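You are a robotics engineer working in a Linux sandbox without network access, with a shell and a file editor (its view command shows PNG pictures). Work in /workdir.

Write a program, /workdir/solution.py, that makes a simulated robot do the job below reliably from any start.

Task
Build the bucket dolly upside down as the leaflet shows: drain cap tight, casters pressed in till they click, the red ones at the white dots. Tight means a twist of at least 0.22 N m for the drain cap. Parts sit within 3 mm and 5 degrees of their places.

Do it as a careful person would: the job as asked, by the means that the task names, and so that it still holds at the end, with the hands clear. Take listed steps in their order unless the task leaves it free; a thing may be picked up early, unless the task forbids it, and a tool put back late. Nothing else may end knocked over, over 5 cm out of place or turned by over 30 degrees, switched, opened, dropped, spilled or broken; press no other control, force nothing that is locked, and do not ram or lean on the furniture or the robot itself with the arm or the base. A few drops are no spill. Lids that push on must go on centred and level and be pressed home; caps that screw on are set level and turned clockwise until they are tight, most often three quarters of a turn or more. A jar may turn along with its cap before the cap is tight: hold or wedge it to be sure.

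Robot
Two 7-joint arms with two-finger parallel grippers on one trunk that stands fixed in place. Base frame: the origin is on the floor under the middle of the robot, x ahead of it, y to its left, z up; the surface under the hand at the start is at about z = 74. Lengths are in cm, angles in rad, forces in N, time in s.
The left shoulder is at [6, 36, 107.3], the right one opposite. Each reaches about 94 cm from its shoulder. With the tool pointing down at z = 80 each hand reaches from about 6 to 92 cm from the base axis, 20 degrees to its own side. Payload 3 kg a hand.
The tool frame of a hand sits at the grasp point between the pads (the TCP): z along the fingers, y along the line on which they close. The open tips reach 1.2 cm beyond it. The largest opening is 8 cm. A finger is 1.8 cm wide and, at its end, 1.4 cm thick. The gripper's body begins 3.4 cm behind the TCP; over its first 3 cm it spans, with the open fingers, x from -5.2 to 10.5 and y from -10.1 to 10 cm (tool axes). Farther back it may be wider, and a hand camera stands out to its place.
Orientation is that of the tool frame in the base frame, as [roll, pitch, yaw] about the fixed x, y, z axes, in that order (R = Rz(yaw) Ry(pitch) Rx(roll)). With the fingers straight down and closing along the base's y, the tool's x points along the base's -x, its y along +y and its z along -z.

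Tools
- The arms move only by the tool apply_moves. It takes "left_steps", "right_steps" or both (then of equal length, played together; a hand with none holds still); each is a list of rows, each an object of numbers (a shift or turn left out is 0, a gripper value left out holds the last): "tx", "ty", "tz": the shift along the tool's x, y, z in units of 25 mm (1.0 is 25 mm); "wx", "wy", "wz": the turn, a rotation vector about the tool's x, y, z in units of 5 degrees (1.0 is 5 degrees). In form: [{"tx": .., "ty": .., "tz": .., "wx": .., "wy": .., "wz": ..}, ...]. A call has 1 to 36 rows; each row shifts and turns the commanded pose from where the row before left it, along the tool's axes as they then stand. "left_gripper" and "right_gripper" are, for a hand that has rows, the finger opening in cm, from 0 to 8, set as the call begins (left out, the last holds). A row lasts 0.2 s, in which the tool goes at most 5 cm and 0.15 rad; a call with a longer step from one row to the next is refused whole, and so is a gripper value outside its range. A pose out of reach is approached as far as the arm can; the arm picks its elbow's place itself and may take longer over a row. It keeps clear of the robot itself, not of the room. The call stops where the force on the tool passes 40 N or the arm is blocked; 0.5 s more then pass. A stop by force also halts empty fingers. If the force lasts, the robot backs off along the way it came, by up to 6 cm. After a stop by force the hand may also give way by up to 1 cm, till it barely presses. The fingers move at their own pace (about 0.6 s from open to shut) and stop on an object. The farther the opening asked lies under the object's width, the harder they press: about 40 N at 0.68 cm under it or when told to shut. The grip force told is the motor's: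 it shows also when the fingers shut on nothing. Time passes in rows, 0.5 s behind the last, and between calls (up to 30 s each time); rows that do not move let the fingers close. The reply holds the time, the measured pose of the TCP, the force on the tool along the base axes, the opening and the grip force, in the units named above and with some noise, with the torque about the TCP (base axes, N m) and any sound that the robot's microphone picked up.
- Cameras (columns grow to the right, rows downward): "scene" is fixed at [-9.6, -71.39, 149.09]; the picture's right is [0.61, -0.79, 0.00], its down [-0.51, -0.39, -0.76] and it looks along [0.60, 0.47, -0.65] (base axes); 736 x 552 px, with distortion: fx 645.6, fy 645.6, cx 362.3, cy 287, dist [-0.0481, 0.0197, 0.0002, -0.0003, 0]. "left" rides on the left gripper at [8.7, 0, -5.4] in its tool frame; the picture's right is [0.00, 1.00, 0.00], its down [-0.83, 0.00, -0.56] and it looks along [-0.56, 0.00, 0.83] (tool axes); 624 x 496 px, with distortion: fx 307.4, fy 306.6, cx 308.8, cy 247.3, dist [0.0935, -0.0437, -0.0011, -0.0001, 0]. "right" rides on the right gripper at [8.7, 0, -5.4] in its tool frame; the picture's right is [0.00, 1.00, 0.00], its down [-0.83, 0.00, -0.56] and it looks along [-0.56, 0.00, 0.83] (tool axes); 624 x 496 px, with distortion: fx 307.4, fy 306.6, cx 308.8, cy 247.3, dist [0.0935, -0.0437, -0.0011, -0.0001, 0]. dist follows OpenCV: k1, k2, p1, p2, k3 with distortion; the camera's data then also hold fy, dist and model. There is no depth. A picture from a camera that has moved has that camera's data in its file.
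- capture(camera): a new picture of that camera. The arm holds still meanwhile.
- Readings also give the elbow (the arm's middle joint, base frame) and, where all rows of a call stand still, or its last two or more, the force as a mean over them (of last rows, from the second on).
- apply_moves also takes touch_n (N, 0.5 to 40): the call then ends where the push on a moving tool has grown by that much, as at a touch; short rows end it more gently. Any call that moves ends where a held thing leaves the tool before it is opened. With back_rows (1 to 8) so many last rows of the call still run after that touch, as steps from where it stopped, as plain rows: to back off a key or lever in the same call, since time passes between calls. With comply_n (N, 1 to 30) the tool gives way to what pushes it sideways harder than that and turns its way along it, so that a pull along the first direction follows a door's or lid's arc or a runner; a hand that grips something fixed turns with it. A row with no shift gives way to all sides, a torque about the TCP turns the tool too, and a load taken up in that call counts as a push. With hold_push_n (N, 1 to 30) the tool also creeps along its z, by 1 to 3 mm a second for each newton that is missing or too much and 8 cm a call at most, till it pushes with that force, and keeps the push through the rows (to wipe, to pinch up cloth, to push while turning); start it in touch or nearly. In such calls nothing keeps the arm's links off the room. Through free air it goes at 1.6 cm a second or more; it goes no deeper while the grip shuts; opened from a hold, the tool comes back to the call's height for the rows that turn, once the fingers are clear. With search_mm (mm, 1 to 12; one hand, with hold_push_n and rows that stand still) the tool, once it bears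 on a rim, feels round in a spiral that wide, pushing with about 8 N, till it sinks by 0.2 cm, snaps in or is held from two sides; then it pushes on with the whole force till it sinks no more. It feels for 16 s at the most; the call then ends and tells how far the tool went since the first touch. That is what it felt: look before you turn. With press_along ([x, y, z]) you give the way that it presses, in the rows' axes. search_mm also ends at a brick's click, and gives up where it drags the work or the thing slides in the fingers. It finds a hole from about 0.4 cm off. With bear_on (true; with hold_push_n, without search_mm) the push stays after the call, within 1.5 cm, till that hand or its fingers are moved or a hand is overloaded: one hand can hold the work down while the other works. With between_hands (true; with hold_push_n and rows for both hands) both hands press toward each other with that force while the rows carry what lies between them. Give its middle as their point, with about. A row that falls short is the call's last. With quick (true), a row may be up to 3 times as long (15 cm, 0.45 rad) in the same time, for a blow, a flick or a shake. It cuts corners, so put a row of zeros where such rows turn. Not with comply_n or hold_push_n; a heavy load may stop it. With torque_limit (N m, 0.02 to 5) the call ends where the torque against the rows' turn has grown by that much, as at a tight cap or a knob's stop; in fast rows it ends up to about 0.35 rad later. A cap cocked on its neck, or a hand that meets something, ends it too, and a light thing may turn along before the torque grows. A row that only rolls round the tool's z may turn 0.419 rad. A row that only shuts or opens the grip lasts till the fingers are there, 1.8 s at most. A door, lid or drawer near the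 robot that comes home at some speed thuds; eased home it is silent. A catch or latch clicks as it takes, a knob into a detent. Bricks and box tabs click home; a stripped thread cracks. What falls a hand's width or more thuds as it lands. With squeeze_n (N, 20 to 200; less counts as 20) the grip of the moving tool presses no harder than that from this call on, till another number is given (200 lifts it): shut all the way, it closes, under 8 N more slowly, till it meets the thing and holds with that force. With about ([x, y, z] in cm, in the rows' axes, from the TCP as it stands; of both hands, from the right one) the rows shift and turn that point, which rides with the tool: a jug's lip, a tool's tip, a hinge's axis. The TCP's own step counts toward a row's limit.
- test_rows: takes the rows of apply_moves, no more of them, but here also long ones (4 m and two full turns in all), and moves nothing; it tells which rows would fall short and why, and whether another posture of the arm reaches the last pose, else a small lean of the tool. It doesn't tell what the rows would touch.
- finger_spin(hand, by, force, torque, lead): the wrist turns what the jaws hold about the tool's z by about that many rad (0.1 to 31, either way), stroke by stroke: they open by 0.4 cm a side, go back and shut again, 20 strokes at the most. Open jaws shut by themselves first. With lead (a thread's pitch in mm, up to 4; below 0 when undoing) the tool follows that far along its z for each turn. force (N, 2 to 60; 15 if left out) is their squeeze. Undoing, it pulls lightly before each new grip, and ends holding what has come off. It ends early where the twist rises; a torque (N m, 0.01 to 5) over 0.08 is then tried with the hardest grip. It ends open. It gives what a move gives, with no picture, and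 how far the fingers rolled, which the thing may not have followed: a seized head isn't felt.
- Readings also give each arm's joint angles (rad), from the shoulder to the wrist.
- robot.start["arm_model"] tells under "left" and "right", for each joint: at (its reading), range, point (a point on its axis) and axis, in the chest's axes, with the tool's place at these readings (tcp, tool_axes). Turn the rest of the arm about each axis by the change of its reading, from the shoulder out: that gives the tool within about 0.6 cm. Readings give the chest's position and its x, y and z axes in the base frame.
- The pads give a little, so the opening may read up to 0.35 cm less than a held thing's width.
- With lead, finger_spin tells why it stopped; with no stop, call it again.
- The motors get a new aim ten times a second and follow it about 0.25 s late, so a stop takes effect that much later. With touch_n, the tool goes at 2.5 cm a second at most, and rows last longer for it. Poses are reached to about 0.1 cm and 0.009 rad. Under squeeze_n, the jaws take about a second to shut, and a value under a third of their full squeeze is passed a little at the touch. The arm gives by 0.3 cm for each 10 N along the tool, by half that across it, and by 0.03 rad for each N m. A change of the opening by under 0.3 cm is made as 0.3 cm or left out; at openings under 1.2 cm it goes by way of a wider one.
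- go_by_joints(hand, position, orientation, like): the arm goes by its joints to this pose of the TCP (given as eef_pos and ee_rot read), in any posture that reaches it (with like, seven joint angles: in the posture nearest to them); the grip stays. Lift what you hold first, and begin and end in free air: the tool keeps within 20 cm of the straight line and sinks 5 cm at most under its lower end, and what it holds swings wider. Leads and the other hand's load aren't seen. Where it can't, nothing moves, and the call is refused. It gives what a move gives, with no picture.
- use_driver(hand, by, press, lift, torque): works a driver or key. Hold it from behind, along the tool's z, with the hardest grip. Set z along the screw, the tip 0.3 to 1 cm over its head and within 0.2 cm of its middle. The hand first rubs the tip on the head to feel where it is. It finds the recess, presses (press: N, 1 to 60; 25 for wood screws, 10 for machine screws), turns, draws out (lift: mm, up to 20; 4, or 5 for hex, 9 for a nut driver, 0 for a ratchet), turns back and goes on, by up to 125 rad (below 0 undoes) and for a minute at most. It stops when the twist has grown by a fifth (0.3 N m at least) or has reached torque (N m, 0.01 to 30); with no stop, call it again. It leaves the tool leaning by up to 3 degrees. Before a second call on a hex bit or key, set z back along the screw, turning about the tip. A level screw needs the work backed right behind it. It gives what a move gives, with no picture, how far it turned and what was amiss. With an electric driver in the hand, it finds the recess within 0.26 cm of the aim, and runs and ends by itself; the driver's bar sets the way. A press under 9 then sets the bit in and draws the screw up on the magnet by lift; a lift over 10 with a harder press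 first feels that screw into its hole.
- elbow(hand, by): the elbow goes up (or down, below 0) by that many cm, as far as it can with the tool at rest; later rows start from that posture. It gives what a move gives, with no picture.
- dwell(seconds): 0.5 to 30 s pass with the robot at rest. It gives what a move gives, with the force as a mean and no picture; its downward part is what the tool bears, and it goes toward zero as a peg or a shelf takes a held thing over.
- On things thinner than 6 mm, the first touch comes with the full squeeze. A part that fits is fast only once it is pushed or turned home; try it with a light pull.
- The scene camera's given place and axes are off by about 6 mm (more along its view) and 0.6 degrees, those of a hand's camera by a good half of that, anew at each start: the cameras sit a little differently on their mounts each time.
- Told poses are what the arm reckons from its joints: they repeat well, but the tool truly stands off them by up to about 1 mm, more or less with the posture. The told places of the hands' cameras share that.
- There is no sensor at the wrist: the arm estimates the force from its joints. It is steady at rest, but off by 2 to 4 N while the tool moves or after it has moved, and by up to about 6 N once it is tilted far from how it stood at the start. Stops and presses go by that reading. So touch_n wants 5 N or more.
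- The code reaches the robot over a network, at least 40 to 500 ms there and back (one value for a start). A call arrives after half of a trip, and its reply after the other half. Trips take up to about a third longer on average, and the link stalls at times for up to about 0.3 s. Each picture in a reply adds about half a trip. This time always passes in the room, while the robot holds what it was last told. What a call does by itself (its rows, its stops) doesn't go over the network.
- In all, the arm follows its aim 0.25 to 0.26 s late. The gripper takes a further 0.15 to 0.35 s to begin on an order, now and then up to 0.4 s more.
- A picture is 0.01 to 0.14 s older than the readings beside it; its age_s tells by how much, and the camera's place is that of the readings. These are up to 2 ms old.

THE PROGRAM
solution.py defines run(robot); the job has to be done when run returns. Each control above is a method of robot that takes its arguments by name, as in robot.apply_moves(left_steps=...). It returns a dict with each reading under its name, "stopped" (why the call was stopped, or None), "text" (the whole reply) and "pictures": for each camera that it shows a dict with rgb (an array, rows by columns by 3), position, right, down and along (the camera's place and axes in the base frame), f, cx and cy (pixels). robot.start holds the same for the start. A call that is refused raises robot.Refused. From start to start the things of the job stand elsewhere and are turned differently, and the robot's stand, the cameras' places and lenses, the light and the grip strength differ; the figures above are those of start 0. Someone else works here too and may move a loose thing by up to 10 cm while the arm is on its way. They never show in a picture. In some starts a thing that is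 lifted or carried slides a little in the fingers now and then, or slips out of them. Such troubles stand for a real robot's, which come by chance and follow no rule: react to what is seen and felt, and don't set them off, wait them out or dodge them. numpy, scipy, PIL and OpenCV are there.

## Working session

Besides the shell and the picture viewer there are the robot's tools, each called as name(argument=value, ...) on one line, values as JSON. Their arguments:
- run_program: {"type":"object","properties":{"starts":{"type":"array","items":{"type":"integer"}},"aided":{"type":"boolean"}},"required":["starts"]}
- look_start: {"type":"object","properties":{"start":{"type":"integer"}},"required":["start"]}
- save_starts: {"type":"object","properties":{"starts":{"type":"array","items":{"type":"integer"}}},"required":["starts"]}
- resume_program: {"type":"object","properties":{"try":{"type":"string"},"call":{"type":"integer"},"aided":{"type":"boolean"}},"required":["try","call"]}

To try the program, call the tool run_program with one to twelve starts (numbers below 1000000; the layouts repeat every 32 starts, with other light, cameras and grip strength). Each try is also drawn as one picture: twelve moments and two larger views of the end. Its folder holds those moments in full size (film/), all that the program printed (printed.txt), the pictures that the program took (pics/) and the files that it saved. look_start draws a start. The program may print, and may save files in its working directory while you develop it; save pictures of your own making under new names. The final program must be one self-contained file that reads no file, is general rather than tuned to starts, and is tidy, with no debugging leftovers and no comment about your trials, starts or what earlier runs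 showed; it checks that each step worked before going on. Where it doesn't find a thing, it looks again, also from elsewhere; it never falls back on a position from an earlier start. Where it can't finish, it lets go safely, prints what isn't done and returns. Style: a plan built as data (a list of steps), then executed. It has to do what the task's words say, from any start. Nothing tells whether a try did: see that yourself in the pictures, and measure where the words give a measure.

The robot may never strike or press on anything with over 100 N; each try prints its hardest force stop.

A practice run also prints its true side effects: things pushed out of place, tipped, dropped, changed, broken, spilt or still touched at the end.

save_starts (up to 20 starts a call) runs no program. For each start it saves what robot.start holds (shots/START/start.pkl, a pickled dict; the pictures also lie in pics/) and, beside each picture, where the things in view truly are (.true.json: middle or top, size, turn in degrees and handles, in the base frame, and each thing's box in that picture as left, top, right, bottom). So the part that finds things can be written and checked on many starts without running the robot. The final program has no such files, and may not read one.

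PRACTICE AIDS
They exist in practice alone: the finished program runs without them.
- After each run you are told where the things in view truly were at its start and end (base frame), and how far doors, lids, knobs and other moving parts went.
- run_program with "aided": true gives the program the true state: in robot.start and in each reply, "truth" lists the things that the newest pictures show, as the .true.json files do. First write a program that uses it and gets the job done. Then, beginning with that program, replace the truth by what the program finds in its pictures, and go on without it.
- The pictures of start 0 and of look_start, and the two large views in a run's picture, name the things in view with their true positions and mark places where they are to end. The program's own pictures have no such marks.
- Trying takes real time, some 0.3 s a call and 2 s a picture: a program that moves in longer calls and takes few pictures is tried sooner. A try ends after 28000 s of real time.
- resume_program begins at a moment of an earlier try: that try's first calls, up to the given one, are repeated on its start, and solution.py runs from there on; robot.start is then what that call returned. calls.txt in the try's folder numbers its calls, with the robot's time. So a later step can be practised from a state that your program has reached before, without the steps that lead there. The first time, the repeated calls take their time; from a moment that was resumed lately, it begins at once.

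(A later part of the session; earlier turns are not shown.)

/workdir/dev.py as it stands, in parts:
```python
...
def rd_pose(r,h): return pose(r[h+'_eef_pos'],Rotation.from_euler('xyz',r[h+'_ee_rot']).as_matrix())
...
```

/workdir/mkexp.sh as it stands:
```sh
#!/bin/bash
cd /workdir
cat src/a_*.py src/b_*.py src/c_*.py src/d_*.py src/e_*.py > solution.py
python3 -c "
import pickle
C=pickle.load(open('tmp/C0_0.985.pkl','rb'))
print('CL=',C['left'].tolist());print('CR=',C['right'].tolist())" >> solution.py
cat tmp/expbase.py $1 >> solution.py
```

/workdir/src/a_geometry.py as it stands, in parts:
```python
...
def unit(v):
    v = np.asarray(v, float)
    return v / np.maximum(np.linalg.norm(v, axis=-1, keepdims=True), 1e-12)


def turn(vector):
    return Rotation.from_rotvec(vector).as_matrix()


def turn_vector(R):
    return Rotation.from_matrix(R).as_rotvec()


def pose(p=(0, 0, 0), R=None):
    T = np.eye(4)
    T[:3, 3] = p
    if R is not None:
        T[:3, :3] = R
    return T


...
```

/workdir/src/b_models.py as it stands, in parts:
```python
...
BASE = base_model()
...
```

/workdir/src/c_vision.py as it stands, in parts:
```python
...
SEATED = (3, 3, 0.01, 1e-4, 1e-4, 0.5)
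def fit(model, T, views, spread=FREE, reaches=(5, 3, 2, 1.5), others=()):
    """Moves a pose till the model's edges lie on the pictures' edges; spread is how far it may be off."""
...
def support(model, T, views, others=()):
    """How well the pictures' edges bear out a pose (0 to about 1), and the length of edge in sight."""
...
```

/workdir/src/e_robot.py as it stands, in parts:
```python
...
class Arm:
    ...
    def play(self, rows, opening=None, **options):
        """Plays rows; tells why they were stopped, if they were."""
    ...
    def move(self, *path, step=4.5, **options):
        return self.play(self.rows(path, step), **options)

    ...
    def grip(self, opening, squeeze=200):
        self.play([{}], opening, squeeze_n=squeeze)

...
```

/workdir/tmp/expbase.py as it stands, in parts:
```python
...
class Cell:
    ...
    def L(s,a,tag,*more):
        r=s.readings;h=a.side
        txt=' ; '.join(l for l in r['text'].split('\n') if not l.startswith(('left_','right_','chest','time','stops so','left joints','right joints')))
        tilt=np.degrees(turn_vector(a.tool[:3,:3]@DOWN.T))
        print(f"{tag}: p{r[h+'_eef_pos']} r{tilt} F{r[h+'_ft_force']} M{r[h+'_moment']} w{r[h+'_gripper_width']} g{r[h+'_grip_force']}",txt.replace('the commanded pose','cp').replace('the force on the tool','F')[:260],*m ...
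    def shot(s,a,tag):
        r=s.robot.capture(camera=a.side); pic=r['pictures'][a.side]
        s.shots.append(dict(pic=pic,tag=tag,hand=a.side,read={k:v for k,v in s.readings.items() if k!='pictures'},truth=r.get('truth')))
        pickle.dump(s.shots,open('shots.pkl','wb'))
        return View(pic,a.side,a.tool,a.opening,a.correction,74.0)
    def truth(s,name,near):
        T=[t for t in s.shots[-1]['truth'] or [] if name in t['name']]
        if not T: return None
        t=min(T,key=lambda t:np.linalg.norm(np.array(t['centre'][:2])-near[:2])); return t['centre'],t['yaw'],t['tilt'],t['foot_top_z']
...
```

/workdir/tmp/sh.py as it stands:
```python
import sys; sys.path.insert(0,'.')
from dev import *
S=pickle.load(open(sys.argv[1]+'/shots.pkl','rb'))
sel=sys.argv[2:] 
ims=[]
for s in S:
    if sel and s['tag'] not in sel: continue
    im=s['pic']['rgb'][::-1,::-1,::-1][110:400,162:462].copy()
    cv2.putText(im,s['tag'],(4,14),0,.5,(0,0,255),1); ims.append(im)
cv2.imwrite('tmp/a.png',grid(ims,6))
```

```bash
cd /workdir; cat runs/011_start0/log.txt; python3 tmp/sh.py runs/011_start0; tail -14 runs/011_start0/calls.txt
```

```text
str in: p[57.95, -11.03, 80.84] r[-0.02  0.   -0.09] F[0.0, 0.7, 1.0] M[0.01, -0.02, 0.06] w2.54 g22.7 stopped in row 16 (right hand): F changed by as much as was asked; cp now lies on the row's line, as far along as the tool got
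str: p[57.96, -11.0, 88.0] r[-0.02  0.   -0.03] F[-0.7, -1.1, 1.3] M[0.23, -0.11, -0.07] w4.03 g0.0  [ 57.88 -11.05  74.  ] [-0.   -0.   -0.12]
gdown: p[86.68, -51.47, 75.61] r[ -1.16 -12.52 -11.38] F[-0.8, -0.6, 1.2] M[0.16, -0.1, 0.14] w2.01 g0.1 
ggrip: p[86.69, -51.45, 75.63] r[ -1.27 -12.5  -11.28] F[-0.7, -0.7, 1.1] M[0.18, -0.09, 0.13] w0.68 g39.9 
glift: p[86.66, -51.48, 81.92] r[ -1.16 -12.46 -11.38] F[-1.5, -0.4, 0.0] M[0.1, -0.16, -0.03] w0.68 g39.8  H [ 0.12 -1.75  1.59] [-0.23 -0.02 -0.97] (np.float64(0.6253144673593989), np.float64(12.615496369817315))
gover: p[58.06, -9.27, 82.56] r[ -2.54 -13.02 -11.02] F[-1.4, -0.9, 1.7] M[0.12, -0.17, -0.05] w0.68 g40.0  H [ 0.1  -1.83  1.64] [-0.22 -0.   -0.98] (np.float64(0.625306430404321), np.float64(13.273871895060777))
gin: p[58.03, -9.27, 81.69] r[ -2.54 -13.02 -11.02] F[-0.9, 0.7, 0.7] M[-0.04, -0.18, 0.02] w0.68 g40.1 stopped in row 9 (right hand): F changed by as much as was asked; cp now lies on the row's line, as far along as the tool got
g: p[57.96, -10.93, 88.08] r[0.43 0.46 0.09] F[-1.2, 0.1, 0.0] M[0.01, 0.0, 0.02] w2.17 g0.1  [ 57.88 -11.08  73.99] [-0.   -0.   -0.16]
g: p[57.96, -10.93, 88.08] r[0.43 0.46 0.09] F[-1.2, 0.1, 0.0] M[0.01, 0.0, 0.02] w2.17 g0.1  ([57.8, -10.9, 77.8], -83.0, 0, [77.4, 78.2])
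tamp: p[57.94, -11.14, 79.45] r[-0.21 -0.4   0.03] F[-2.1, -1.5, 1.5] M[0.32, -0.23, 0.14] w3.47 g0.1 stopped in row 24 (right hand): F changed by as much as was asked; cp now lies on the row's line, as far along as the tool got
g: p[57.98, -11.22, 87.95] r[-0.32 -0.52  0.03] F[-2.6, -0.3, -1.8] M[-0.01, -0.29, -0.15] w3.47 g0.0  [ 57.9  -11.06  73.98] [-0.    0.   -0.11]
g: p[57.98, -11.22, 87.95] r[-0.32 -0.52  0.03] F[-2.6, -0.3, -1.8] M[-0.01, -0.29, -0.15] w3.47 g0.0  ([57.8, -10.9, 77.8], -83.0, 0, [77.4, 78.2])
bgrip: p[52.63, -51.22, 75.78] r[-0.03  0.   -0.21] F[-2.7, -2.0, -0.4] M[0.25, -0.27, 0.0] w1.02 g40.2 
blift: p[52.63, -51.22, 82.03] r[-0.03  0.11 -0.21] F[-1.3, -0.2, -0.1] M[0.02, -0.08, 0.01] w1.02 g40.1  H [-0.16  2.09  1.86] [ 0.    0.01 -1.  ] (np.float64(0.56544179146897), np.float64(19.76926874405192))
bin: p[62.2, 0.33, 81.45] r[ 0.49 -0.   -0.38] F[-2.5, -1.9, 0.2] M[0.18, -0.31, -0.01] w1.02 g40.1 stopped in row 12 (right hand): F changed by as much as was asked; cp now lies on the row's line, as far along as the tool got
b1: p[62.13, 0.38, 87.96] r[ 0.49 -0.   -0.26] F[0.4, -0.5, -0.7] M[0.1, -0.07, -0.12] w2.64 g0.0  [ 57.83 -11.08  73.98] [-0.    0.   -0.16]
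b: p[62.13, 0.38, 87.96] r[ 0.49 -0.   -0.26] F[0.4, -0.5, -0.7] M[0.1, -0.07, -0.12] w2.64 g0.0  ([62.2, 2.5, 78.2], 167.0, 0, [77.4, 79.0])
bgrip: p[44.94, -63.82, 75.94] r[-0.02 -0.    0.26] F[-2.3, 0.6, 1.2] M[0.05, -0.28, 0.09] w1.02 g40.4 
blift: p[44.93, -63.83, 81.99] r[-0.02  0.11  0.26] F[1.1, -1.6, -1.9] M[0.31, 0.07, 0.04] w1.02 g40.2  H [-0.13  2.15  2.01] [-0.   -0.01 -1.  ] (np.float64(0.6668088841439624), np.float64(20.655994386201225))
bin: p[46.29, -4.89, 81.44] r[-0.61 -0.17  0.49] F[-1.6, 0.9, 1.3] M[0.0, -0.15, -0.04] w1.02 g39.6 stopped in row 12 (right hand): F changed by as much as was asked; cp now lies on the row's line, as far along as the tool got
b2: p[46.25, -4.91, 87.97] r[-0.61 -0.29  0.49] F[-1.0, -0.4, 0.1] M[0.09, -0.04, -0.07] w2.64 g0.1  [ 57.73 -10.95  73.97] [ 0.   0.  -0.5]
b: p[46.25, -4.91, 87.97] r[-0.61 -0.29  0.49] F[-1.0, -0.4, 0.1] M[0.09, -0.04, -0.07] w2.64 g0.1  ([46.4, -2.5, 78.2], -58.0, 0, [77.4, 79.0])
cgrip: p[81.56, -42.92, 76.64] r[-0.03  0.   -0.21] F[1.1, 0.9, 2.4] M[-0.13, 0.06, 0.05] w4.09 g40.4 
over: p[57.76, -10.95, 84.01] r[-0.16  0.02 86.21] F[-1.1, -1.0, 0.6] M[0.27, -0.23, 0.04] w4.09 g40.6  [3.84, -3.316]
con: p[57.74, -10.93, 81.56] r[-0.16  0.02 86.21] F[-2.8, -3.1, 6.2] M[0.13, -0.18, 0.08] w4.09 g39.7 
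turn: p[57.75, -10.93, 81.54] r[-0.25  0.   55.9 ] F[-4.6, -0.7, 8.0] M[-0.08, -0.18, 0.13] w4.09 g39.9 
turn: p[57.76, -10.94, 81.52] r[-0.03 -0.3  25.82] F[-2.7, -1.2, 7.9] M[0.12, -0.05, 0.11] w4.09 g39.4 
turn: p[57.75, -10.94, 81.49] r[-0.1  -0.28 -4.1 ] F[-3.2, -1.5, 7.5] M[0.05, 0.01, 0.13] w4.09 g40.0 
turn: p[57.75, -10.95, 81.47] r[ -0.17  -0.25 -33.9 ] F[-2.3, -1.7, 6.5] M[0.13, -0.04, 0.18] w4.09 g39.9 
turn: p[57.73, -10.96, 81.44] r[ -0.19  -0.24 -64.09] F[-3.6, -0.7, 7.2] M[-0.05, 0.0, 0.02] w4.09 g40.3 
turn: p[57.72, -10.96, 81.41] r[ -0.02  -0.16 -93.88] F[-1.8, -1.2, 6.6] M[0.07, 0.17, 0.01] w4.09 g39.7 
turn: p[57.7, -10.97, 81.38] r[   0.07    0.16 -124.08] F[-2.3, -1.4, 8.3] M[0.14, 0.03, 0.05] w4.09 g39.6 
turn: p[57.71, -10.9, 81.37] r[   0.3     0.24 -137.49] F[-6.4, -2.9, 5.9] M[0.21, -0.15, 0.05] w4.09 g40.8 right hand out of reach, approached as far as the arm can: row 3 (row 3: joint 7 at its end (1 is at the shoulder); short by 0.0 cm and 0.035 rad)
turned: p[57.71, -10.9, 81.37] r[   0.3     0.24 -137.49] F[-6.4, -2.9, 5.9] M[0.21, -0.15, 0.05] w4.09 g40.8 right hand out of reach, approached as far as the arm can: row 3 (row 3: joint 7 at its end (1 is at the shoulder); short by 0.0 cm and 0.035 rad) [ 57.81 -10.94  73.97] [ 0.    0.   -0.71]
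80 119.1 s apply_moves
81 119.9 s apply_moves
82 120.1 s capture
83 123.9 s apply_moves
84 124.0 s capture
85 126.4 s apply_moves
86 128.7 s apply_moves
87 130.9 s apply_moves
88 133.2 s apply_moves
89 135.4 s apply_moves
90 137.7 s apply_moves
91 140.0 s apply_moves
92 141.2 s apply_moves
93 141.3 s capture
```

View /workdir/tmp/a.png

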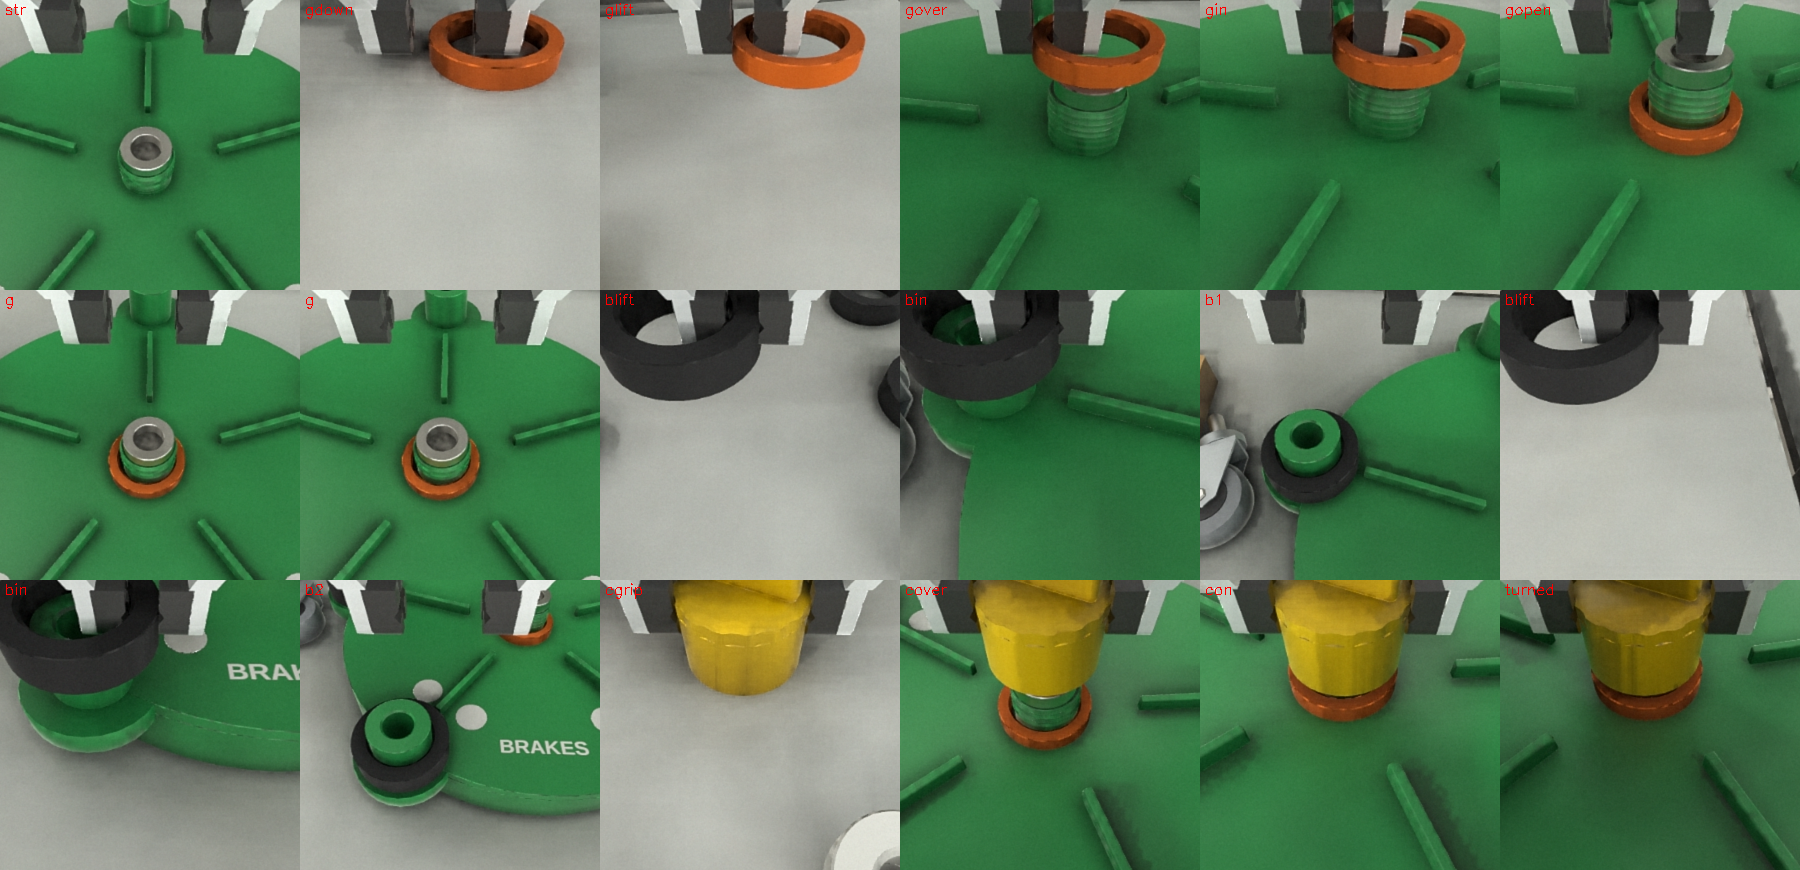

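```bash
cd /workdir
cat > tmp/exp6.py <<'EOF'
def run(robot):
    c=Cell(robot);a=c.right;L=lambda t,*m:c.L(a,t,*m)
    B=[pose((57.8,-10.94,74))]
    def base(tag):
        v=c.shot(a,tag);B[0]=fit(BASE,B[0],[v],SEATED,(12,8,5,3,2,1.5));L(tag,B[0][:3,3],np.degrees(turn_vector(B[0][:3,:3])),c.truth('cap',B[0][:2,3]))
    for stroke in range(4):
        a.grip(6);L('open')
        a.play([dict(wz=-4)]*14);L('back')
        a.grip(0,40);L('grip')
        for i in range(9):
            st=a.play([dict(wz=1)]*6+[{}]*2,hold_push_n=8,torque_limit=.4);L('turn',c.readings.get('right_mean force'))
            if st: break
        base('turned')
        if st: break
    for i in range(4):
        st=a.play([dict(wz=.3)]*2+[{}]*3);L('more')
    base('more')
    a.grip(6);T=a.tool;T[2,3]=90;a.move(T);base('end')
EOF
./mkexp.sh tmp/exp6.py
```

```text
(no output)
```

resume_program(try="011_start0", call=93, aided=true)

```text
start 0: the program ran to its end; ended at 228 s after 44 calls; force stops 0; side effects: none; picture: runs/012_start0/film.png
truly, at the start (base frame, cm): rubber bumper middle [64.4, -59.9, 74.8], turned 141.0 degrees; caster sleeve middle [63.2, -42.7, 75.5], turned 51.0 degrees; rubber bumper middle [52.6, -49.1, 74.8], turned 168.0 degrees; caster sleeve middle [73.4, -45.6, 75.5], turned 144.0 degrees; rubber bumper middle [51.7, -40.8, 74.8], turned -10.0 degrees; caster sleeve middle [43.5, -42.9, 75.5], turned -46.0 degrees; rubber bumper middle [44.9, -61.7, 74.8], turned -59.0 degrees; caster sleeve middle [39.9, -27.3, 75.5], turned 163.0 degrees; rubber bumper middle [55.0, -61.4, 74.8], turned -62.0 degrees; caster sleeve middle [69.1, -41.0, 75.5], turned 92.0 degrees; drain strainer middle [59.2, -49.3, 75.2], turned 113.0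 degrees; drain gasket middle [86.5, -53.2, 74.4], turned -100.0 degrees; plain caster middle [42.5, 18.0, 75.5], turned 151.0 degrees; plain caster middle [45.5, 33.2, 75.5], turned -65.0 degrees; braked caster middle [54.0, 14.9, 78.8], turned -90.0 degrees; braked caster middle [71.1, 21.8, 78.8], turned 140.0 degrees
truly, at the end (base frame, cm): rubber bumper middle [64.4, -59.9, 74.8], turned 141.0 degrees; caster sleeve middle [63.2, -42.7, 75.5], turned 51.0 degrees; rubber bumper middle [67.5, -0.5, 78.2], turned 142.0 degrees; caster sleeve middle [73.4, -45.6, 75.5], turned 144.0 degrees; rubber bumper middle [51.7, -40.8, 74.8], turned -10.0 degrees; caster sleeve middle [43.5, -42.9, 75.5], turned -46.0 degrees; rubber bumper middle [51.1, 1.7, 78.2], turned -83.0 degrees; caster sleeve middle [39.9, -27.3, 75.5], turned 163.0 degrees; rubber bumper middle [55.0, -61.4, 74.8], turned -62.0 degrees; caster sleeve middle [69.1, -41.0, 75.5], turned 92.0 degrees; drain gasket middle [57.8, -10.7, 77.8], turned -109.0 degrees; plain caster middle [42.5, 18.0, 75.5], turned 151.0 degrees; plain caster middle [45.5, 33.2, 75.5], turned -65.0 degrees; braked caster middle [54.0, 14.9, 78.8], turned -90.0 degrees; braked caster middle [71.1, 21.8, 78.8], turned 140.0 degrees; plain caster middle [62.3, 9.4, 75.5], turned 114.0 degrees
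```

```bash
cd /workdir; cat runs/012_start0/log.txt
```

```text
open: p[57.71, -10.89, 81.35] r[   0.27    0.31 -137.49] F[-1.0, -1.5, 0.6] M[0.27, -0.1, 0.01] w6.01 g0.0 
back: p[57.74, -10.95, 81.12] r[  0.11  -0.16 143.22] F[-1.0, 2.1, 1.2] M[-0.08, -0.13, -0.06] w6.01 g0.0 
grip: p[57.75, -10.97, 81.13] r[ -0.04  -0.11 142.47] F[-1.0, 1.3, 1.2] M[-0.09, -0.07, -0.04] w4.09 g39.4 
turn: p[57.76, -10.97, 81.1] r[  0.13  -0.04 112.68] F[-2.7, 2.0, 6.1] M[-0.15, -0.01, -0.01] w4.09 g39.9  [-3.19, 1.58, 7.54]
turn: p[57.72, -10.98, 81.07] r[ 0.05 -0.12 82.83] F[-3.2, -1.8, 8.7] M[0.37, 0.0, 0.0] w4.09 g40.3  [-3.24, -1.57, 9.14]
turn: p[57.73, -10.95, 81.05] r[ 0.14 -0.2  52.69] F[-3.3, -1.2, 8.1] M[0.13, -0.16, 0.0] w4.09 g40.1  [-3.18, -1.53, 8.04]
turn: p[57.69, -10.91, 81.03] r[ 0.02 -0.29 22.89] F[-5.5, 1.0, 9.6] M[0.02, 0.03, 0.05] w4.09 g39.6  [-4.65, 0.61, 8.63]
turn: p[57.71, -10.87, 81.01] r[ 0.01 -0.29 -7.2 ] F[-5.2, 1.2, 7.9] M[0.02, -0.12, -0.04] w4.09 g39.3  [-4.89, 1.27, 7.28]
turn: p[57.71, -10.79, 80.97] r[ -0.01  -0.31 -37.39] F[-1.9, 3.1, 7.6] M[-0.09, -0.03, 0.1] w4.09 g39.3  [-1.95, 3.06, 7.72]
turn: p[57.76, -10.76, 80.94] r[ -0.04  -0.12 -67.18] F[-3.7, 2.4, 10.3] M[0.07, -0.15, 0.03] w4.09 g40.0  [-3.35, 2.38, 9.15]
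turn: p[57.75, -10.87, 80.92] r[  0.07  -0.08 -97.32] F[0.1, 2.3, 7.7] M[0.0, 0.16, 0.1] w4.09 g39.3  [-0.43, 2.1, 8.03]
turn: p[57.84, -10.88, 80.88] r[   0.11    0.09 -127.23] F[-0.4, 2.6, 7.4] M[-0.2, -0.04, 0.07] w4.09 g40.0  [-0.26, 2.56, 7.37]
turned: p[57.84, -10.88, 80.88] r[   0.11    0.09 -127.23] F[-0.4, 2.6, 7.4] M[-0.2, -0.04, 0.07] w4.09 g40.0  [ 57.88 -10.97  74.  ] [ 0.   -0.   -1.08] None
open: p[57.84, -10.88, 80.88] r[   0.08   -0.01 -127.12] F[-1.7, 1.1, 1.1] M[-0.15, -0.11, 0.07] w5.98 g0.1 
back: p[57.75, -10.91, 80.5] r[  0.01   0.05 152.9 ] F[-0.7, -0.4, 1.4] M[0.15, -0.12, -0.05] w5.98 g0.1 
grip: p[57.77, -10.96, 80.48] r[ -0.14   0.08 152.78] F[-0.2, -0.9, 1.1] M[0.19, -0.06, 0.0] w4.19 g40.1 
turn: p[57.76, -10.96, 80.45] r[ -0.05  -0.1  122.82] F[-4.3, -1.8, 9.3] M[0.08, -0.06, 0.03] w4.19 g39.8  [-3.97, -1.67, 8.27]
turn: p[57.77, -10.97, 80.43] r[-0.03 -0.03 92.91] F[-4.4, -1.1, 8.4] M[0.1, 0.03, -0.1] w4.19 g40.1  [-4.28, -1.17, 8.36]
turn: p[57.76, -10.97, 80.41] r[ 0.03 -0.12 62.6 ] F[-2.8, -1.4, 8.8] M[0.06, 0.02, -0.02] w4.19 g39.9  [-2.8, -1.41, 8.78]
turn: p[57.76, -10.96, 80.38] r[ 0.03 -0.23 32.58] F[-2.7, -2.9, 7.1] M[0.28, -0.02, -0.03] w4.19 g39.9  [-2.82, -2.85, 7.15]
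turn: p[57.77, -10.95, 80.35] r[-0.03 -0.29  2.73] F[-3.2, -1.4, 8.8] M[0.04, -0.14, 0.02] w4.19 g40.3  [-3.38, -1.36, 8.75]
turn: p[57.77, -10.95, 80.33] r[ -0.16  -0.26 -27.42] F[-0.7, -2.8, 6.5] M[0.28, 0.0, 0.11] w4.19 g40.1  [-1.12, -2.68, 7.55]
turn: p[57.77, -10.94, 80.3] r[ -0.23  -0.22 -57.39] F[-2.5, -2.3, 6.5] M[0.15, -0.2, 0.04] w4.19 g40.3  [-2.89, -2.52, 6.86]
turn: p[57.75, -10.95, 80.25] r[ -0.11  -0.07 -87.41] F[-3.2, -0.5, 8.0] M[-0.13, 0.03, 0.18] w4.19 g39.9  [-3.07, -0.69, 8.05]
turn: p[57.76, -10.95, 80.23] r[  -0.06    0.09 -117.38] F[-2.6, -2.2, 7.7] M[0.1, 0.08, -0.07] w4.19 g40.2  [-2.77, -2.43, 7.89]
turned: p[57.76, -10.95, 80.23] r[  -0.06    0.09 -117.38] F[-2.6, -2.2, 7.7] M[0.1, 0.08, -0.07] w4.19 g40.2  [ 57.9  -10.97  74.  ] [ 0.   -0.   -1.11] None
open: p[57.76, -10.94, 80.23] r[  -0.06    0.09 -117.38] F[0.0, -0.6, 0.6] M[0.13, 0.04, -0.09] w6.01 g0.1 
back: p[57.72, -10.91, 79.97] r[ -0.58   0.04 163.1 ] F[-0.3, -1.4, 1.3] M[0.28, -0.06, -0.04] w6.01 g0.1 
grip: p[57.72, -10.92, 79.96] r[ -0.4    0.09 162.81] F[-0.1, -1.2, 1.1] M[0.16, -0.08, -0.03] w4.19 g40.0 
turn: p[57.73, -10.89, 79.94] r[ -0.32   0.17 132.9 ] F[-3.5, -4.6, 8.1] M[0.29, -0.08, -0.05] w4.19 g39.7  [-3.56, -4.51, 8.18]
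turn: p[57.75, -10.88, 79.92] r[ -0.17   0.1  102.82] F[-1.0, -3.1, 8.8] M[0.18, 0.31, -0.05] w4.19 g40.1  [-0.96, -3.12, 8.72]
turn: p[57.78, -10.88, 79.9] r[-0.04  0.12 72.8 ] F[-1.5, 0.1, 7.4] M[0.06, -0.09, -0.02] w4.19 g40.2  [-1.34, 0.17, 7.44]
turn: p[57.8, -10.89, 79.87] r[ 0.03  0.01 42.6 ] F[-2.5, -0.2, 7.0] M[0.03, -0.25, 0.05] w4.19 g39.8  [-2.55, -0.14, 7.53]
turn: p[57.78, -10.89, 79.83] r[ 0.   -0.23 13.1 ] F[-3.5, -0.7, 10.2] M[-0.1, -0.18, 0.37] w4.19 g39.5  [-2.08, -0.98, 8.14]
turn: p[57.86, -10.82, 79.81] r[ 0.11 -0.28  6.39] F[-1.9, 0.1, 0.3] M[-0.13, -0.43, -0.23] w4.19 g39.8 stopped in row 2 (right hand): the torque grew by the amount asked; cp is now the measured one None
turned: p[57.86, -10.82, 79.81] r[ 0.11 -0.28  6.39] F[-1.9, 0.1, 0.3] M[-0.13, -0.43, -0.23] w4.19 g39.8 stopped in row 2 (right hand): the torque grew by the amount asked; cp is now the measured one [ 57.63 -10.93  73.99] [ 0.   -0.   -0.97] None
more: p[57.83, -10.83, 79.81] r[ 0.1  -0.28  3.87] F[-1.3, 0.4, -0.5] M[0.11, -0.11, 0.24] w4.19 g39.9 
more: p[57.84, -10.87, 79.81] r[ 0.09 -0.17  0.78] F[-0.6, -0.2, 0.1] M[0.23, -0.17, 0.16] w4.19 g40.0 
more: p[57.88, -10.8, 79.81] r[ 0.09 -0.23 -2.27] F[-1.2, 1.5, 1.6] M[-0.21, -0.15, -0.07] w4.19 g39.7 
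more: p[57.86, -10.81, 79.81] r[ 0.08 -0.23 -5.08] F[-1.3, -0.6, 0.6] M[0.35, -0.36, 0.23] w4.19 g40.4 
more: p[57.86, -10.81, 79.81] r[ 0.08 -0.23 -5.08] F[-1.3, -0.6, 0.6] M[0.35, -0.36, 0.23] w4.19 g40.4  [ 57.57 -10.99  73.99] [ 0.   -0.   -1.21] None
end: p[57.85, -10.86, 90.02] r[ 0.08 -0.29 -5.48] F[-0.2, -0.3, -1.2] M[0.16, 0.03, -0.13] w5.98 g0.3  [ 57.74 -10.71  73.99] [ 0.   -0.   -1.68] None
```

```bash
cd /workdir; sed -n '116,137p' runs/012_start0/calls.txt | tr '\n' ';'
cat > tmp/exp7.py <<'EOF'
def run(robot):
    c=Cell(robot);a=c.right;L=lambda t,*m:c.L(a,t,*m)
    B=[pose((57.8,-10.94,74),turn(-.02*Z))]
    def base(tag):
        v=c.shot(a,tag);B[0]=fit(BASE,B[0],[v],SEATED,(16,12,8,5,3,2,1.5));L(tag,B[0][:3,3],np.degrees(turn_vector(B[0][:3,:3]))[2],support(BASE,B[0],[v])[0])
    base('start')
    for i in range(26):
        st=a.play([dict(wz=.3)]*3+[{}]*3,hold_push_n=25)
        if i%3==2 or st: base('turn')
        else: L('turn')
        if st: break
EOF
./mkexp.sh tmp/exp7.py
```

```text
116 192.5 s apply_moves;117 194.8 s apply_moves;118 197.0 s apply_moves;119 197.2 s capture;120 199.1 s apply_moves;121 202.5 s apply_moves;122 204.3 s apply_moves;123 206.5 s apply_moves;124 208.9 s apply_moves;125 211.1 s apply_moves;126 213.4 s apply_moves;127 216.2 s apply_moves;128 217.6 s apply_moves;129 217.8 s capture;130 219.6 s apply_moves;131 221.2 s apply_moves;132 222.9 s apply_moves;133 224.6 s apply_moves;134 224.7 s capture;135 226.1 s apply_moves;136 227.5 s apply_moves;137 227.7 s capture;
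```

resume_program(try="012_start0", call=125)

```text
start 0: the program ran to its end; ended at 263 s after 35 calls; force stops 0; side effects: dolly gasket is still touched; dolly cap is still touched; picture: runs/013_start0/film.png
truly, at the start (base frame, cm): rubber bumper middle [64.4, -59.9, 74.8], turned 141.0 degrees; caster sleeve middle [63.2, -42.7, 75.5], turned 51.0 degrees; rubber bumper middle [52.6, -49.1, 74.8], turned 168.0 degrees; caster sleeve middle [73.4, -45.6, 75.5], turned 144.0 degrees; rubber bumper middle [51.7, -40.8, 74.8], turned -10.0 degrees; caster sleeve middle [43.5, -42.9, 75.5], turned -46.0 degrees; rubber bumper middle [44.9, -61.7, 74.8], turned -59.0 degrees; caster sleeve middle [39.9, -27.3, 75.5], turned 163.0 degrees; rubber bumper middle [55.0, -61.4, 74.8], turned -62.0 degrees; caster sleeve middle [69.1, -41.0, 75.5], turned 92.0 degrees; drain strainer middle [59.2, -49.3, 75.2], turned 113.0 degrees; drain gasket middle [86.5, -53.2, 74.4], turned -100.0 degrees; plain caster middle [42.5, 18.0, 75.5], turned 151.0 degrees; plain caster middle [45.5, 33.2, 75.5], turned -65.0 degrees; braked caster middle [54.0, 14.9, 78.8], turned -90.0 degrees; braked caster middle [71.1, 21.8, 78.8], turned 140.0 degrees
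truly, at the end (base frame, cm): rubber bumper middle [64.4, -59.9, 74.8], turned 141.0 degrees; caster sleeve middle [63.2, -42.7, 75.5], turned 51.0 degrees; rubber bumper middle [65.8, 1.0, 78.2], turned 152.0 degrees; caster sleeve middle [73.4, -45.6, 75.5], turned 144.0 degrees; rubber bumper middle [51.7, -40.8, 74.8], turned -10.0 degrees; caster sleeve middle [43.5, -42.9, 75.5], turned -46.0 degrees; rubber bumper middle [49.1, 0.3, 78.2], turned -73.0 degrees; caster sleeve middle [39.9, -27.3, 75.5], turned 163.0 degrees; rubber bumper middle [55.0, -61.4, 74.8], turned -62.0 degrees; caster sleeve middle [69.1, -41.0, 75.5], turned 92.0 degrees; drain gasket middle [57.9, -10.8, 77.8], turned -101.0 degrees; plain caster middle [42.5, 18.0, 75.5], turned 151.0 degrees; plain caster middle [45.5, 33.2, 75.5], turned -65.0 degrees; braked caster middle [54.0, 14.9, 78.8], turned -90.0 degrees; braked caster middle [71.1, 21.8, 78.8], turned 140.0 degrees; plain caster middle [62.3, 9.4, 75.5], turned 114.0 degrees
```

```bash
cd /workdir; cat runs/013_start0/log.txt
```

```text
start: p[57.78, -10.88, 79.86] r[-0.05  0.11 72.8 ] F[-1.5, 0.1, 7.4] M[0.06, -0.09, -0.02] w4.19 g40.3  [ 57.8  -11.05  74.  ] -1.4087858505825224 0.42274089056041936
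turn: p[57.78, -10.88, 79.85] r[-0.03 -0.02 68.1 ] F[-6.7, -3.2, 24.4] M[0.13, 0.06, 0.14] w4.19 g39.9 
turn: p[57.79, -10.88, 79.84] r[ 0.21 -0.15 63.52] F[-6.6, -1.7, 23.4] M[0.05, 0.13, 0.02] w4.19 g40.3 
turn: p[57.79, -10.88, 79.84] r[ 0.2  -0.16 59.39] F[-8.4, -2.7, 26.8] M[0.34, 0.22, -0.05] w4.19 g40.6  [ 57.77 -11.    73.99] -1.2685766333729858 0.41144058515203363
turn: p[57.8, -10.88, 79.83] r[ 0.28 -0.33 54.81] F[-6.6, -2.6, 25.7] M[0.02, 0.08, 0.0] w4.19 g40.3 
turn: p[57.8, -10.88, 79.83] r[ 0.14 -0.39 50.34] F[-4.8, -2.6, 24.4] M[0.18, 0.31, -0.05] w4.19 g39.9 
turn: p[57.81, -10.88, 79.82] r[ 0.25 -0.34 45.64] F[-6.3, -1.8, 26.2] M[0.13, -0.03, 0.03] w4.19 g39.9  [ 57.76 -10.99  73.99] -1.1200848930219647 0.3376226489039648
turn: p[57.81, -10.88, 79.81] r[ 0.27 -0.46 41.  ] F[-5.5, -2.1, 25.0] M[0.19, 0.24, 0.05] w4.19 g39.6 
turn: p[57.82, -10.86, 79.82] r[ 0.22 -0.36 36.82] F[-6.0, -2.6, 25.6] M[-0.02, -0.12, -0.01] w4.19 g39.9 
turn: p[57.83, -10.86, 79.82] r[ 0.31 -0.33 32.12] F[-7.9, -3.8, 25.9] M[0.12, -0.13, 0.0] w4.19 g40.1  [ 57.71 -11.08  73.99] -1.564117615692043 0.4633572905527769
turn: p[57.87, -10.86, 79.78] r[ 0.21 -0.48 27.71] F[-7.1, -1.1, 23.9] M[-0.06, 0.03, 0.0] w4.06 g39.7 
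turn: p[57.87, -10.86, 79.78] r[ 0.19 -0.49 23.3 ] F[-8.8, -2.1, 24.0] M[0.19, -0.25, 0.09] w4.06 g39.8 
turn: p[57.88, -10.89, 79.78] r[ 0.17 -0.5  18.71] F[-6.9, -3.1, 25.0] M[0.12, -0.09, 0.04] w4.06 g39.9  [ 57.74 -11.05  73.99] -1.5447922030322054 0.43091755754033534
turn: p[57.87, -10.89, 79.75] r[ 0.15 -0.5  14.13] F[-7.5, -3.5, 24.2] M[0.36, -0.22, -0.08] w4.15 g40.1 
turn: p[57.87, -10.89, 79.75] r[ 0.25 -0.5   9.6 ] F[-7.9, -2.7, 25.6] M[0.07, 0.01, 0.14] w4.15 g39.9 
turn: p[57.87, -10.9, 79.74] r[ 0.23 -0.51  5.42] F[-5.1, -4.4, 25.4] M[0.16, 0.0, 0.17] w4.15 g40.2  [ 57.79 -11.01  73.99] -2.0413109747430345 0.37617631272331864
turn: p[57.87, -10.9, 79.74] r[ 0.21 -0.51  1.41] F[-5.0, -4.7, 25.2] M[0.26, -0.03, 0.6] w4.15 g40.2 
turn: p[57.92, -10.86, 79.73] r[ 0.01 -0.63 -2.21] F[-4.7, -3.5, 26.0] M[-0.37, 0.01, 0.66] w4.15 g39.6 
turn: p[57.99, -10.72, 79.7] r[ 0.18 -0.53 -6.51] F[-1.8, -1.3, 25.0] M[-0.05, 0.01, 0.92] w4.19 g40.5  [ 57.81 -11.09  73.99] -3.6865968905569626 0.21263734077631202
turn: p[57.97, -10.74, 79.63] r[  0.2   -0.71 -10.98] F[-3.4, -1.7, 27.0] M[-0.04, 0.11, 0.68] w4.19 g40.1 
turn: p[57.95, -10.71, 79.53] r[  0.25  -0.56 -15.73] F[-2.4, -1.5, 24.7] M[0.44, -0.32, 0.98] w4.19 g40.0 
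turn: p[57.95, -10.71, 79.48] r[ -0.    -0.53 -20.6 ] F[0.1, -1.2, 23.8] M[0.43, -0.23, 0.89] w4.19 g39.7  [ 57.9  -11.05  73.99] -4.010526319634788 0.21180656160452271
turn: p[57.91, -10.7, 79.45] r[ -0.03  -0.58 -24.9 ] F[-1.1, 1.1, 23.8] M[-0.12, -0.11, 0.61] w4.12 g39.7 
turn: p[57.96, -10.72, 79.45] r[  0.13  -0.33 -29.6 ] F[0.3, 0.3, 24.9] M[0.13, 0.1, 0.69] w4.06 g40.1 
turn: p[58.01, -10.89, 79.43] r[  0.16  -0.6  -34.12] F[0.0, -2.1, 23.8] M[-0.19, 0.18, 0.86] w4.06 g39.9  [ 57.82 -10.81  73.99] -3.64738628882087 0.2567485531085129
turn: p[57.98, -10.86, 79.43] r[  0.18  -0.49 -37.91] F[-1.9, -3.5, 26.0] M[0.0, 0.1, 1.14] w4.06 g40.5 
turn: p[57.98, -10.87, 79.43] r[  0.15  -0.5  -43.23] F[0.9, -0.5, 24.0] M[-0.13, 0.1, 0.65] w4.06 g39.9 
```

```bash
cd /workdir
python3 -c "
import pickle,numpy as np
np.set_printoptions(precision=3,suppress=True,linewidth=200)
s=pickle.load(open('shots/0/start.pkl','rb'))
print([k for k in s])
m=s['arm_model']
for h in m:
    print(h)
    if isinstance(m[h],dict):
        for k,v in m[h].items():
            if isinstance(v,list) and isinstance(v[0],dict):
                for j in v: print('  ',j)
            else: print('  ',k,v)
    else: print(m[h])
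for i in range(0,32,3):
    s=pickle.load(open(f'shots/{i}/start.pkl','rb')); print(s['chest position'],s['chest axes'][0],s['left_eef_pos'],s['right_eef_pos'],s['left_ee_rot'])
"
```

```text
['stopped', 'text', 'time', 'left_eef_pos', 'left_ee_rot', 'left_ft_force', 'left_moment', 'left_gripper_width', 'left_grip_force', 'left_joint angles', 'left_elbow', 'right_eef_pos', 'right_ee_rot', 'right_ft_force', 'right_moment', 'right_gripper_width', 'right_grip_force', 'right_joint angles', 'right_elbow', 'chest position', 'chest axes', 'pictures', 'arm_model']
left
   at [0.35186, 0.47735, 0.13491, 1.45578, -0.06528, 1.21318, 0.49532]
   range [[-2.86234, 2.86234], [-1.72788, 1.72788], [-2.86234, 2.86234], [0.10472, 3.03687], [-2.86234, 2.86234], [-0.57596, 3.12414], [-3.64774, 2.07694]]
   point [[6.0, 36.0, 0.0], [6.0, 36.0, 0.0], [19.63, 31.0, 28.07], [26.06, 27.45, 24.31], [60.51, 9.48, 18.57], [60.51, 9.48, 18.57], [68.25, 5.29, 7.87]]
   axis [[0.0, 0.0, -1.0], [0.3447, 0.9387, 0.0], [-0.4313, 0.1583, -0.8882], [0.4537, 0.889, -0.0618], [-0.8242, 0.4449, 0.3503], [0.4748, 0.8801, -0.0007], [0.0007, 0.0005, 1.0]]
   slides [False, False, False, False, False, False, False]
   tcp [68.24, 5.29, -2.13]
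   tool_axes [[-1.0, -0.0007, 0.0007], [-0.0007, 1.0, -0.0005], [-0.0007, -0.0005, -1.0]]
right
   at [-0.40684, -0.4311, -0.02496, 2.45027, -0.01117, 1.12207, -0.42429]
   range [[-2.86234, 2.86234], [-1.72788, 1.72788], [-2.86234, 2.86234], [0.10472, 3.03687], [-2.86234, 2.86234], [-0.57596, 3.12414], [-3.64774, 2.07694]]
   point [[6.0, -36.0, 0.0], [6.0, -36.0, 0.0], [-6.13, -30.77, 28.71], [0.67, -33.93, 32.16], [35.43, -49.74, 22.94], [35.43, -49.74, 22.94], [43.45, -53.37, 12.24]]
   axis [[0.0, 0.0, 1.0], [0.3958, 0.9184, 0.0], [-0.3837, 0.1654, 0.9085], [0.4164, 0.9091, 0.0104], [0.8211, -0.3712, -0.4336], [0.412, 0.9112, 0.0003], [0.0003, 0.0002, -1.0]]
   slides [False, False, False, False, False, False, False]
   tcp [43.45, -53.36, 2.24]
   tool_axes [[-1.0, 0.0003, -0.0003], [0.0003, 1.0, 0.0002], [0.0003, 0.0002, -1.0]]
[0.01, 0.01, 107.3] [1.0, 0.0, 0.0] [68.25, 5.28, 105.18] [43.45, -53.37, 109.54] [3.141, 0.0, 3.142]
[0.01, 0.02, 107.29] [1.0, 0.0, 0.0] [48.25, 4.95, 100.66] [45.02, -38.91, 106.06] [3.141, 0.0, 3.141]
[0.02, 0.0, 107.28] [1.0, -0.0002, 0.0] [52.72, 16.14, 101.4] [51.03, -21.64, 110.89] [-3.141, 0.0, 3.14]
[0.01, 0.0, 107.29] [1.0, -0.0002, 0.0] [66.51, 12.29, 100.3] [54.14, -41.22, 101.43] [3.142, 0.002, 3.141]
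[0.01, -0.01, 107.28] [1.0, -0.0002, 0.0] [63.04, 19.76, 104.7] [58.35, -25.29, 103.03] [-3.141, 0.0, 3.141]
[-0.0, 0.01, 107.3] [1.0, -0.0002, 0.0] [67.45, 12.12, 103.29] [29.6, -70.72, 99.96] [-3.142, 0.0, 3.14]
[0.03, 0.0, 107.3] [1.0, 0.0, 0.0] [50.44, 10.93, 104.18] [54.93, -32.42, 110.48] [3.141, 0.0, 3.139]
[-0.02, 0.01, 107.27] [1.0, 0.0, 0.0] [48.47, 2.41, 109.04] [53.56, -37.81, 110.77] [-3.142, 0.0, -3.142]
[-0.01, 0.01, 107.3] [1.0, 0.0, 0.0] [58.3, 15.99, 100.84] [62.63, -26.32, 108.19] [3.14, 0.0, -3.141]
[-0.01, -0.02, 107.3] [1.0, 0.0, 0.0] [55.42, 10.76, 102.5] [53.97, -33.79, 109.97] [-3.141, 0.0, 3.141]
[-0.0, 0.0, 107.3] [1.0, 0.0, 0.0] [48.13, 5.89, 102.89] [47.65, -41.08, 104.04] [-3.142, 0.0, 3.141]
```

```bash
cd /workdir; cat > tmp/post.py <<'EOF'
import sys; sys.path.insert(0,'.')
from dev import *
def posture(shoulder, side, T):
    tool_z, reach = T[..., :3, 2], T[..., :3, 3] - shoulder
    forearm = unit(reach * (1, 1, 0))
    for _ in range(4):
        out = unit(forearm - np.sum(forearm * tool_z, -1, keepdims=True) * tool_z)
        wrist = reach - 20.7 * tool_z - 8.8 * out
        stretch = np.linalg.norm(wrist, axis=-1)
        slope = (np.arcsin(wrist[..., 2] / stretch) - 0.211
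                 - np.arccos(np.clip((stretch ** 2 + 39.27 ** 2 - 32.66 ** 2) / (2 * stretch * 39.27), -1, 1)))
        forearm = unit(wrist * (1, 1, 0)) * np.cos(slope)[..., None] + np.sin(slope)[..., None] * Z
    bend = np.arccos(np.sum(forearm * tool_z, -1))
    roll = side * np.arctan2(-np.sum(out * T[..., :3, 1], -1), -np.sum(out * T[..., :3, 0], -1))
    return stretch,bend,roll
for f in ['runs/004_start0','runs/006_start0','runs/011_start0']:
  for s in pickle.load(open(f+'/shots.pkl','rb'))[::3]:
    h=s['hand'];sd=1 if h=='left' else -1
    print(h,np.array(posture(np.array([6,36*sd,107.3]),sd,rd_pose(s['read'],h))),np.array(s['read'][h+'_joint angles']))
EOF
python3 tmp/post.py
```

```text
left [68.38  1.52  0.59] [0.49 0.78 0.21 1.1  0.03 1.51 0.66]
left [49.79  0.54  1.23] [ 0.77  0.32  0.03  2.09 -0.53  0.54  1.23]
right [60.8   1.36  0.39] [ 0.1   0.49  0.4   1.6  -0.04  1.35  0.5 ]
right [39.26  0.34  1.08] [ 0.24  0.08  0.3   2.47 -0.6   0.35  1.09]
right [49.87  0.59 -0.23] [-0.29  0.46  0.06  2.09 -0.04  0.59 -0.21]
right [53.43  0.29 -2.75] [-0.29  0.37  0.19  2.47  0.19 -0.1  -0.32]
right [70.12  1.11 -0.1 ] [-0.11  1.11  0.02  0.92 -0.02  1.11 -0.1 ]
right [63.57  0.42 -0.39] [-0.3   0.9   0.09  1.45  0.06  0.41 -0.3 ]
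left [40.27  0.7   0.04] [0.01 0.21 0.05 2.43 0.   0.7  0.05]
left [41.55  0.56 -1.95] [-1.11  0.81  1.26  2.39 -0.76  0.55 -0.87]
left [69.55  1.59  0.64] [0.54 0.82 0.23 0.99 0.03 1.58 0.71]
left [66.39  1.3  -0.58] [ 0.52  0.78  0.37  1.25 -0.37  1.33 -0.46]
right [36.81  0.3   1.07] [ 0.12  0.02  0.38  2.56 -0.58  0.3   1.02]
right [52.93  0.8   0.38] [ 0.1   0.49  0.34  1.96 -0.17  0.81  0.53]
right [60.71  0.84 -0.32] [-0.38  0.7   0.07  1.6  -0.05  0.84 -0.29]
right [45.31  1.11 -2.  ] [ 0.16 -0.09  0.02  2.26  1.11  1.11 -2.  ]
right [48.89  0.66  0.45] [ 0.18  0.37  0.27  2.12 -0.16  0.67  0.56]
right [47.45  0.36  1.09] [ 0.47  0.47 -0.    2.18 -0.46  0.36  1.08]
right [49.    0.67  0.43] [ 0.24  0.37  0.21  2.12 -0.11  0.67  0.52]
right [58.25  0.7   0.57] [ 0.43  0.72  0.16  1.72 -0.15  0.71  0.67]
right [42.5   0.42  0.67] [ 0.36  0.38  0.27  2.35 -0.27  0.44  0.84]
right [48.76  0.58 -1.05] [ 0.01  0.48  0.44  2.12 -0.35  0.61 -0.81]
```

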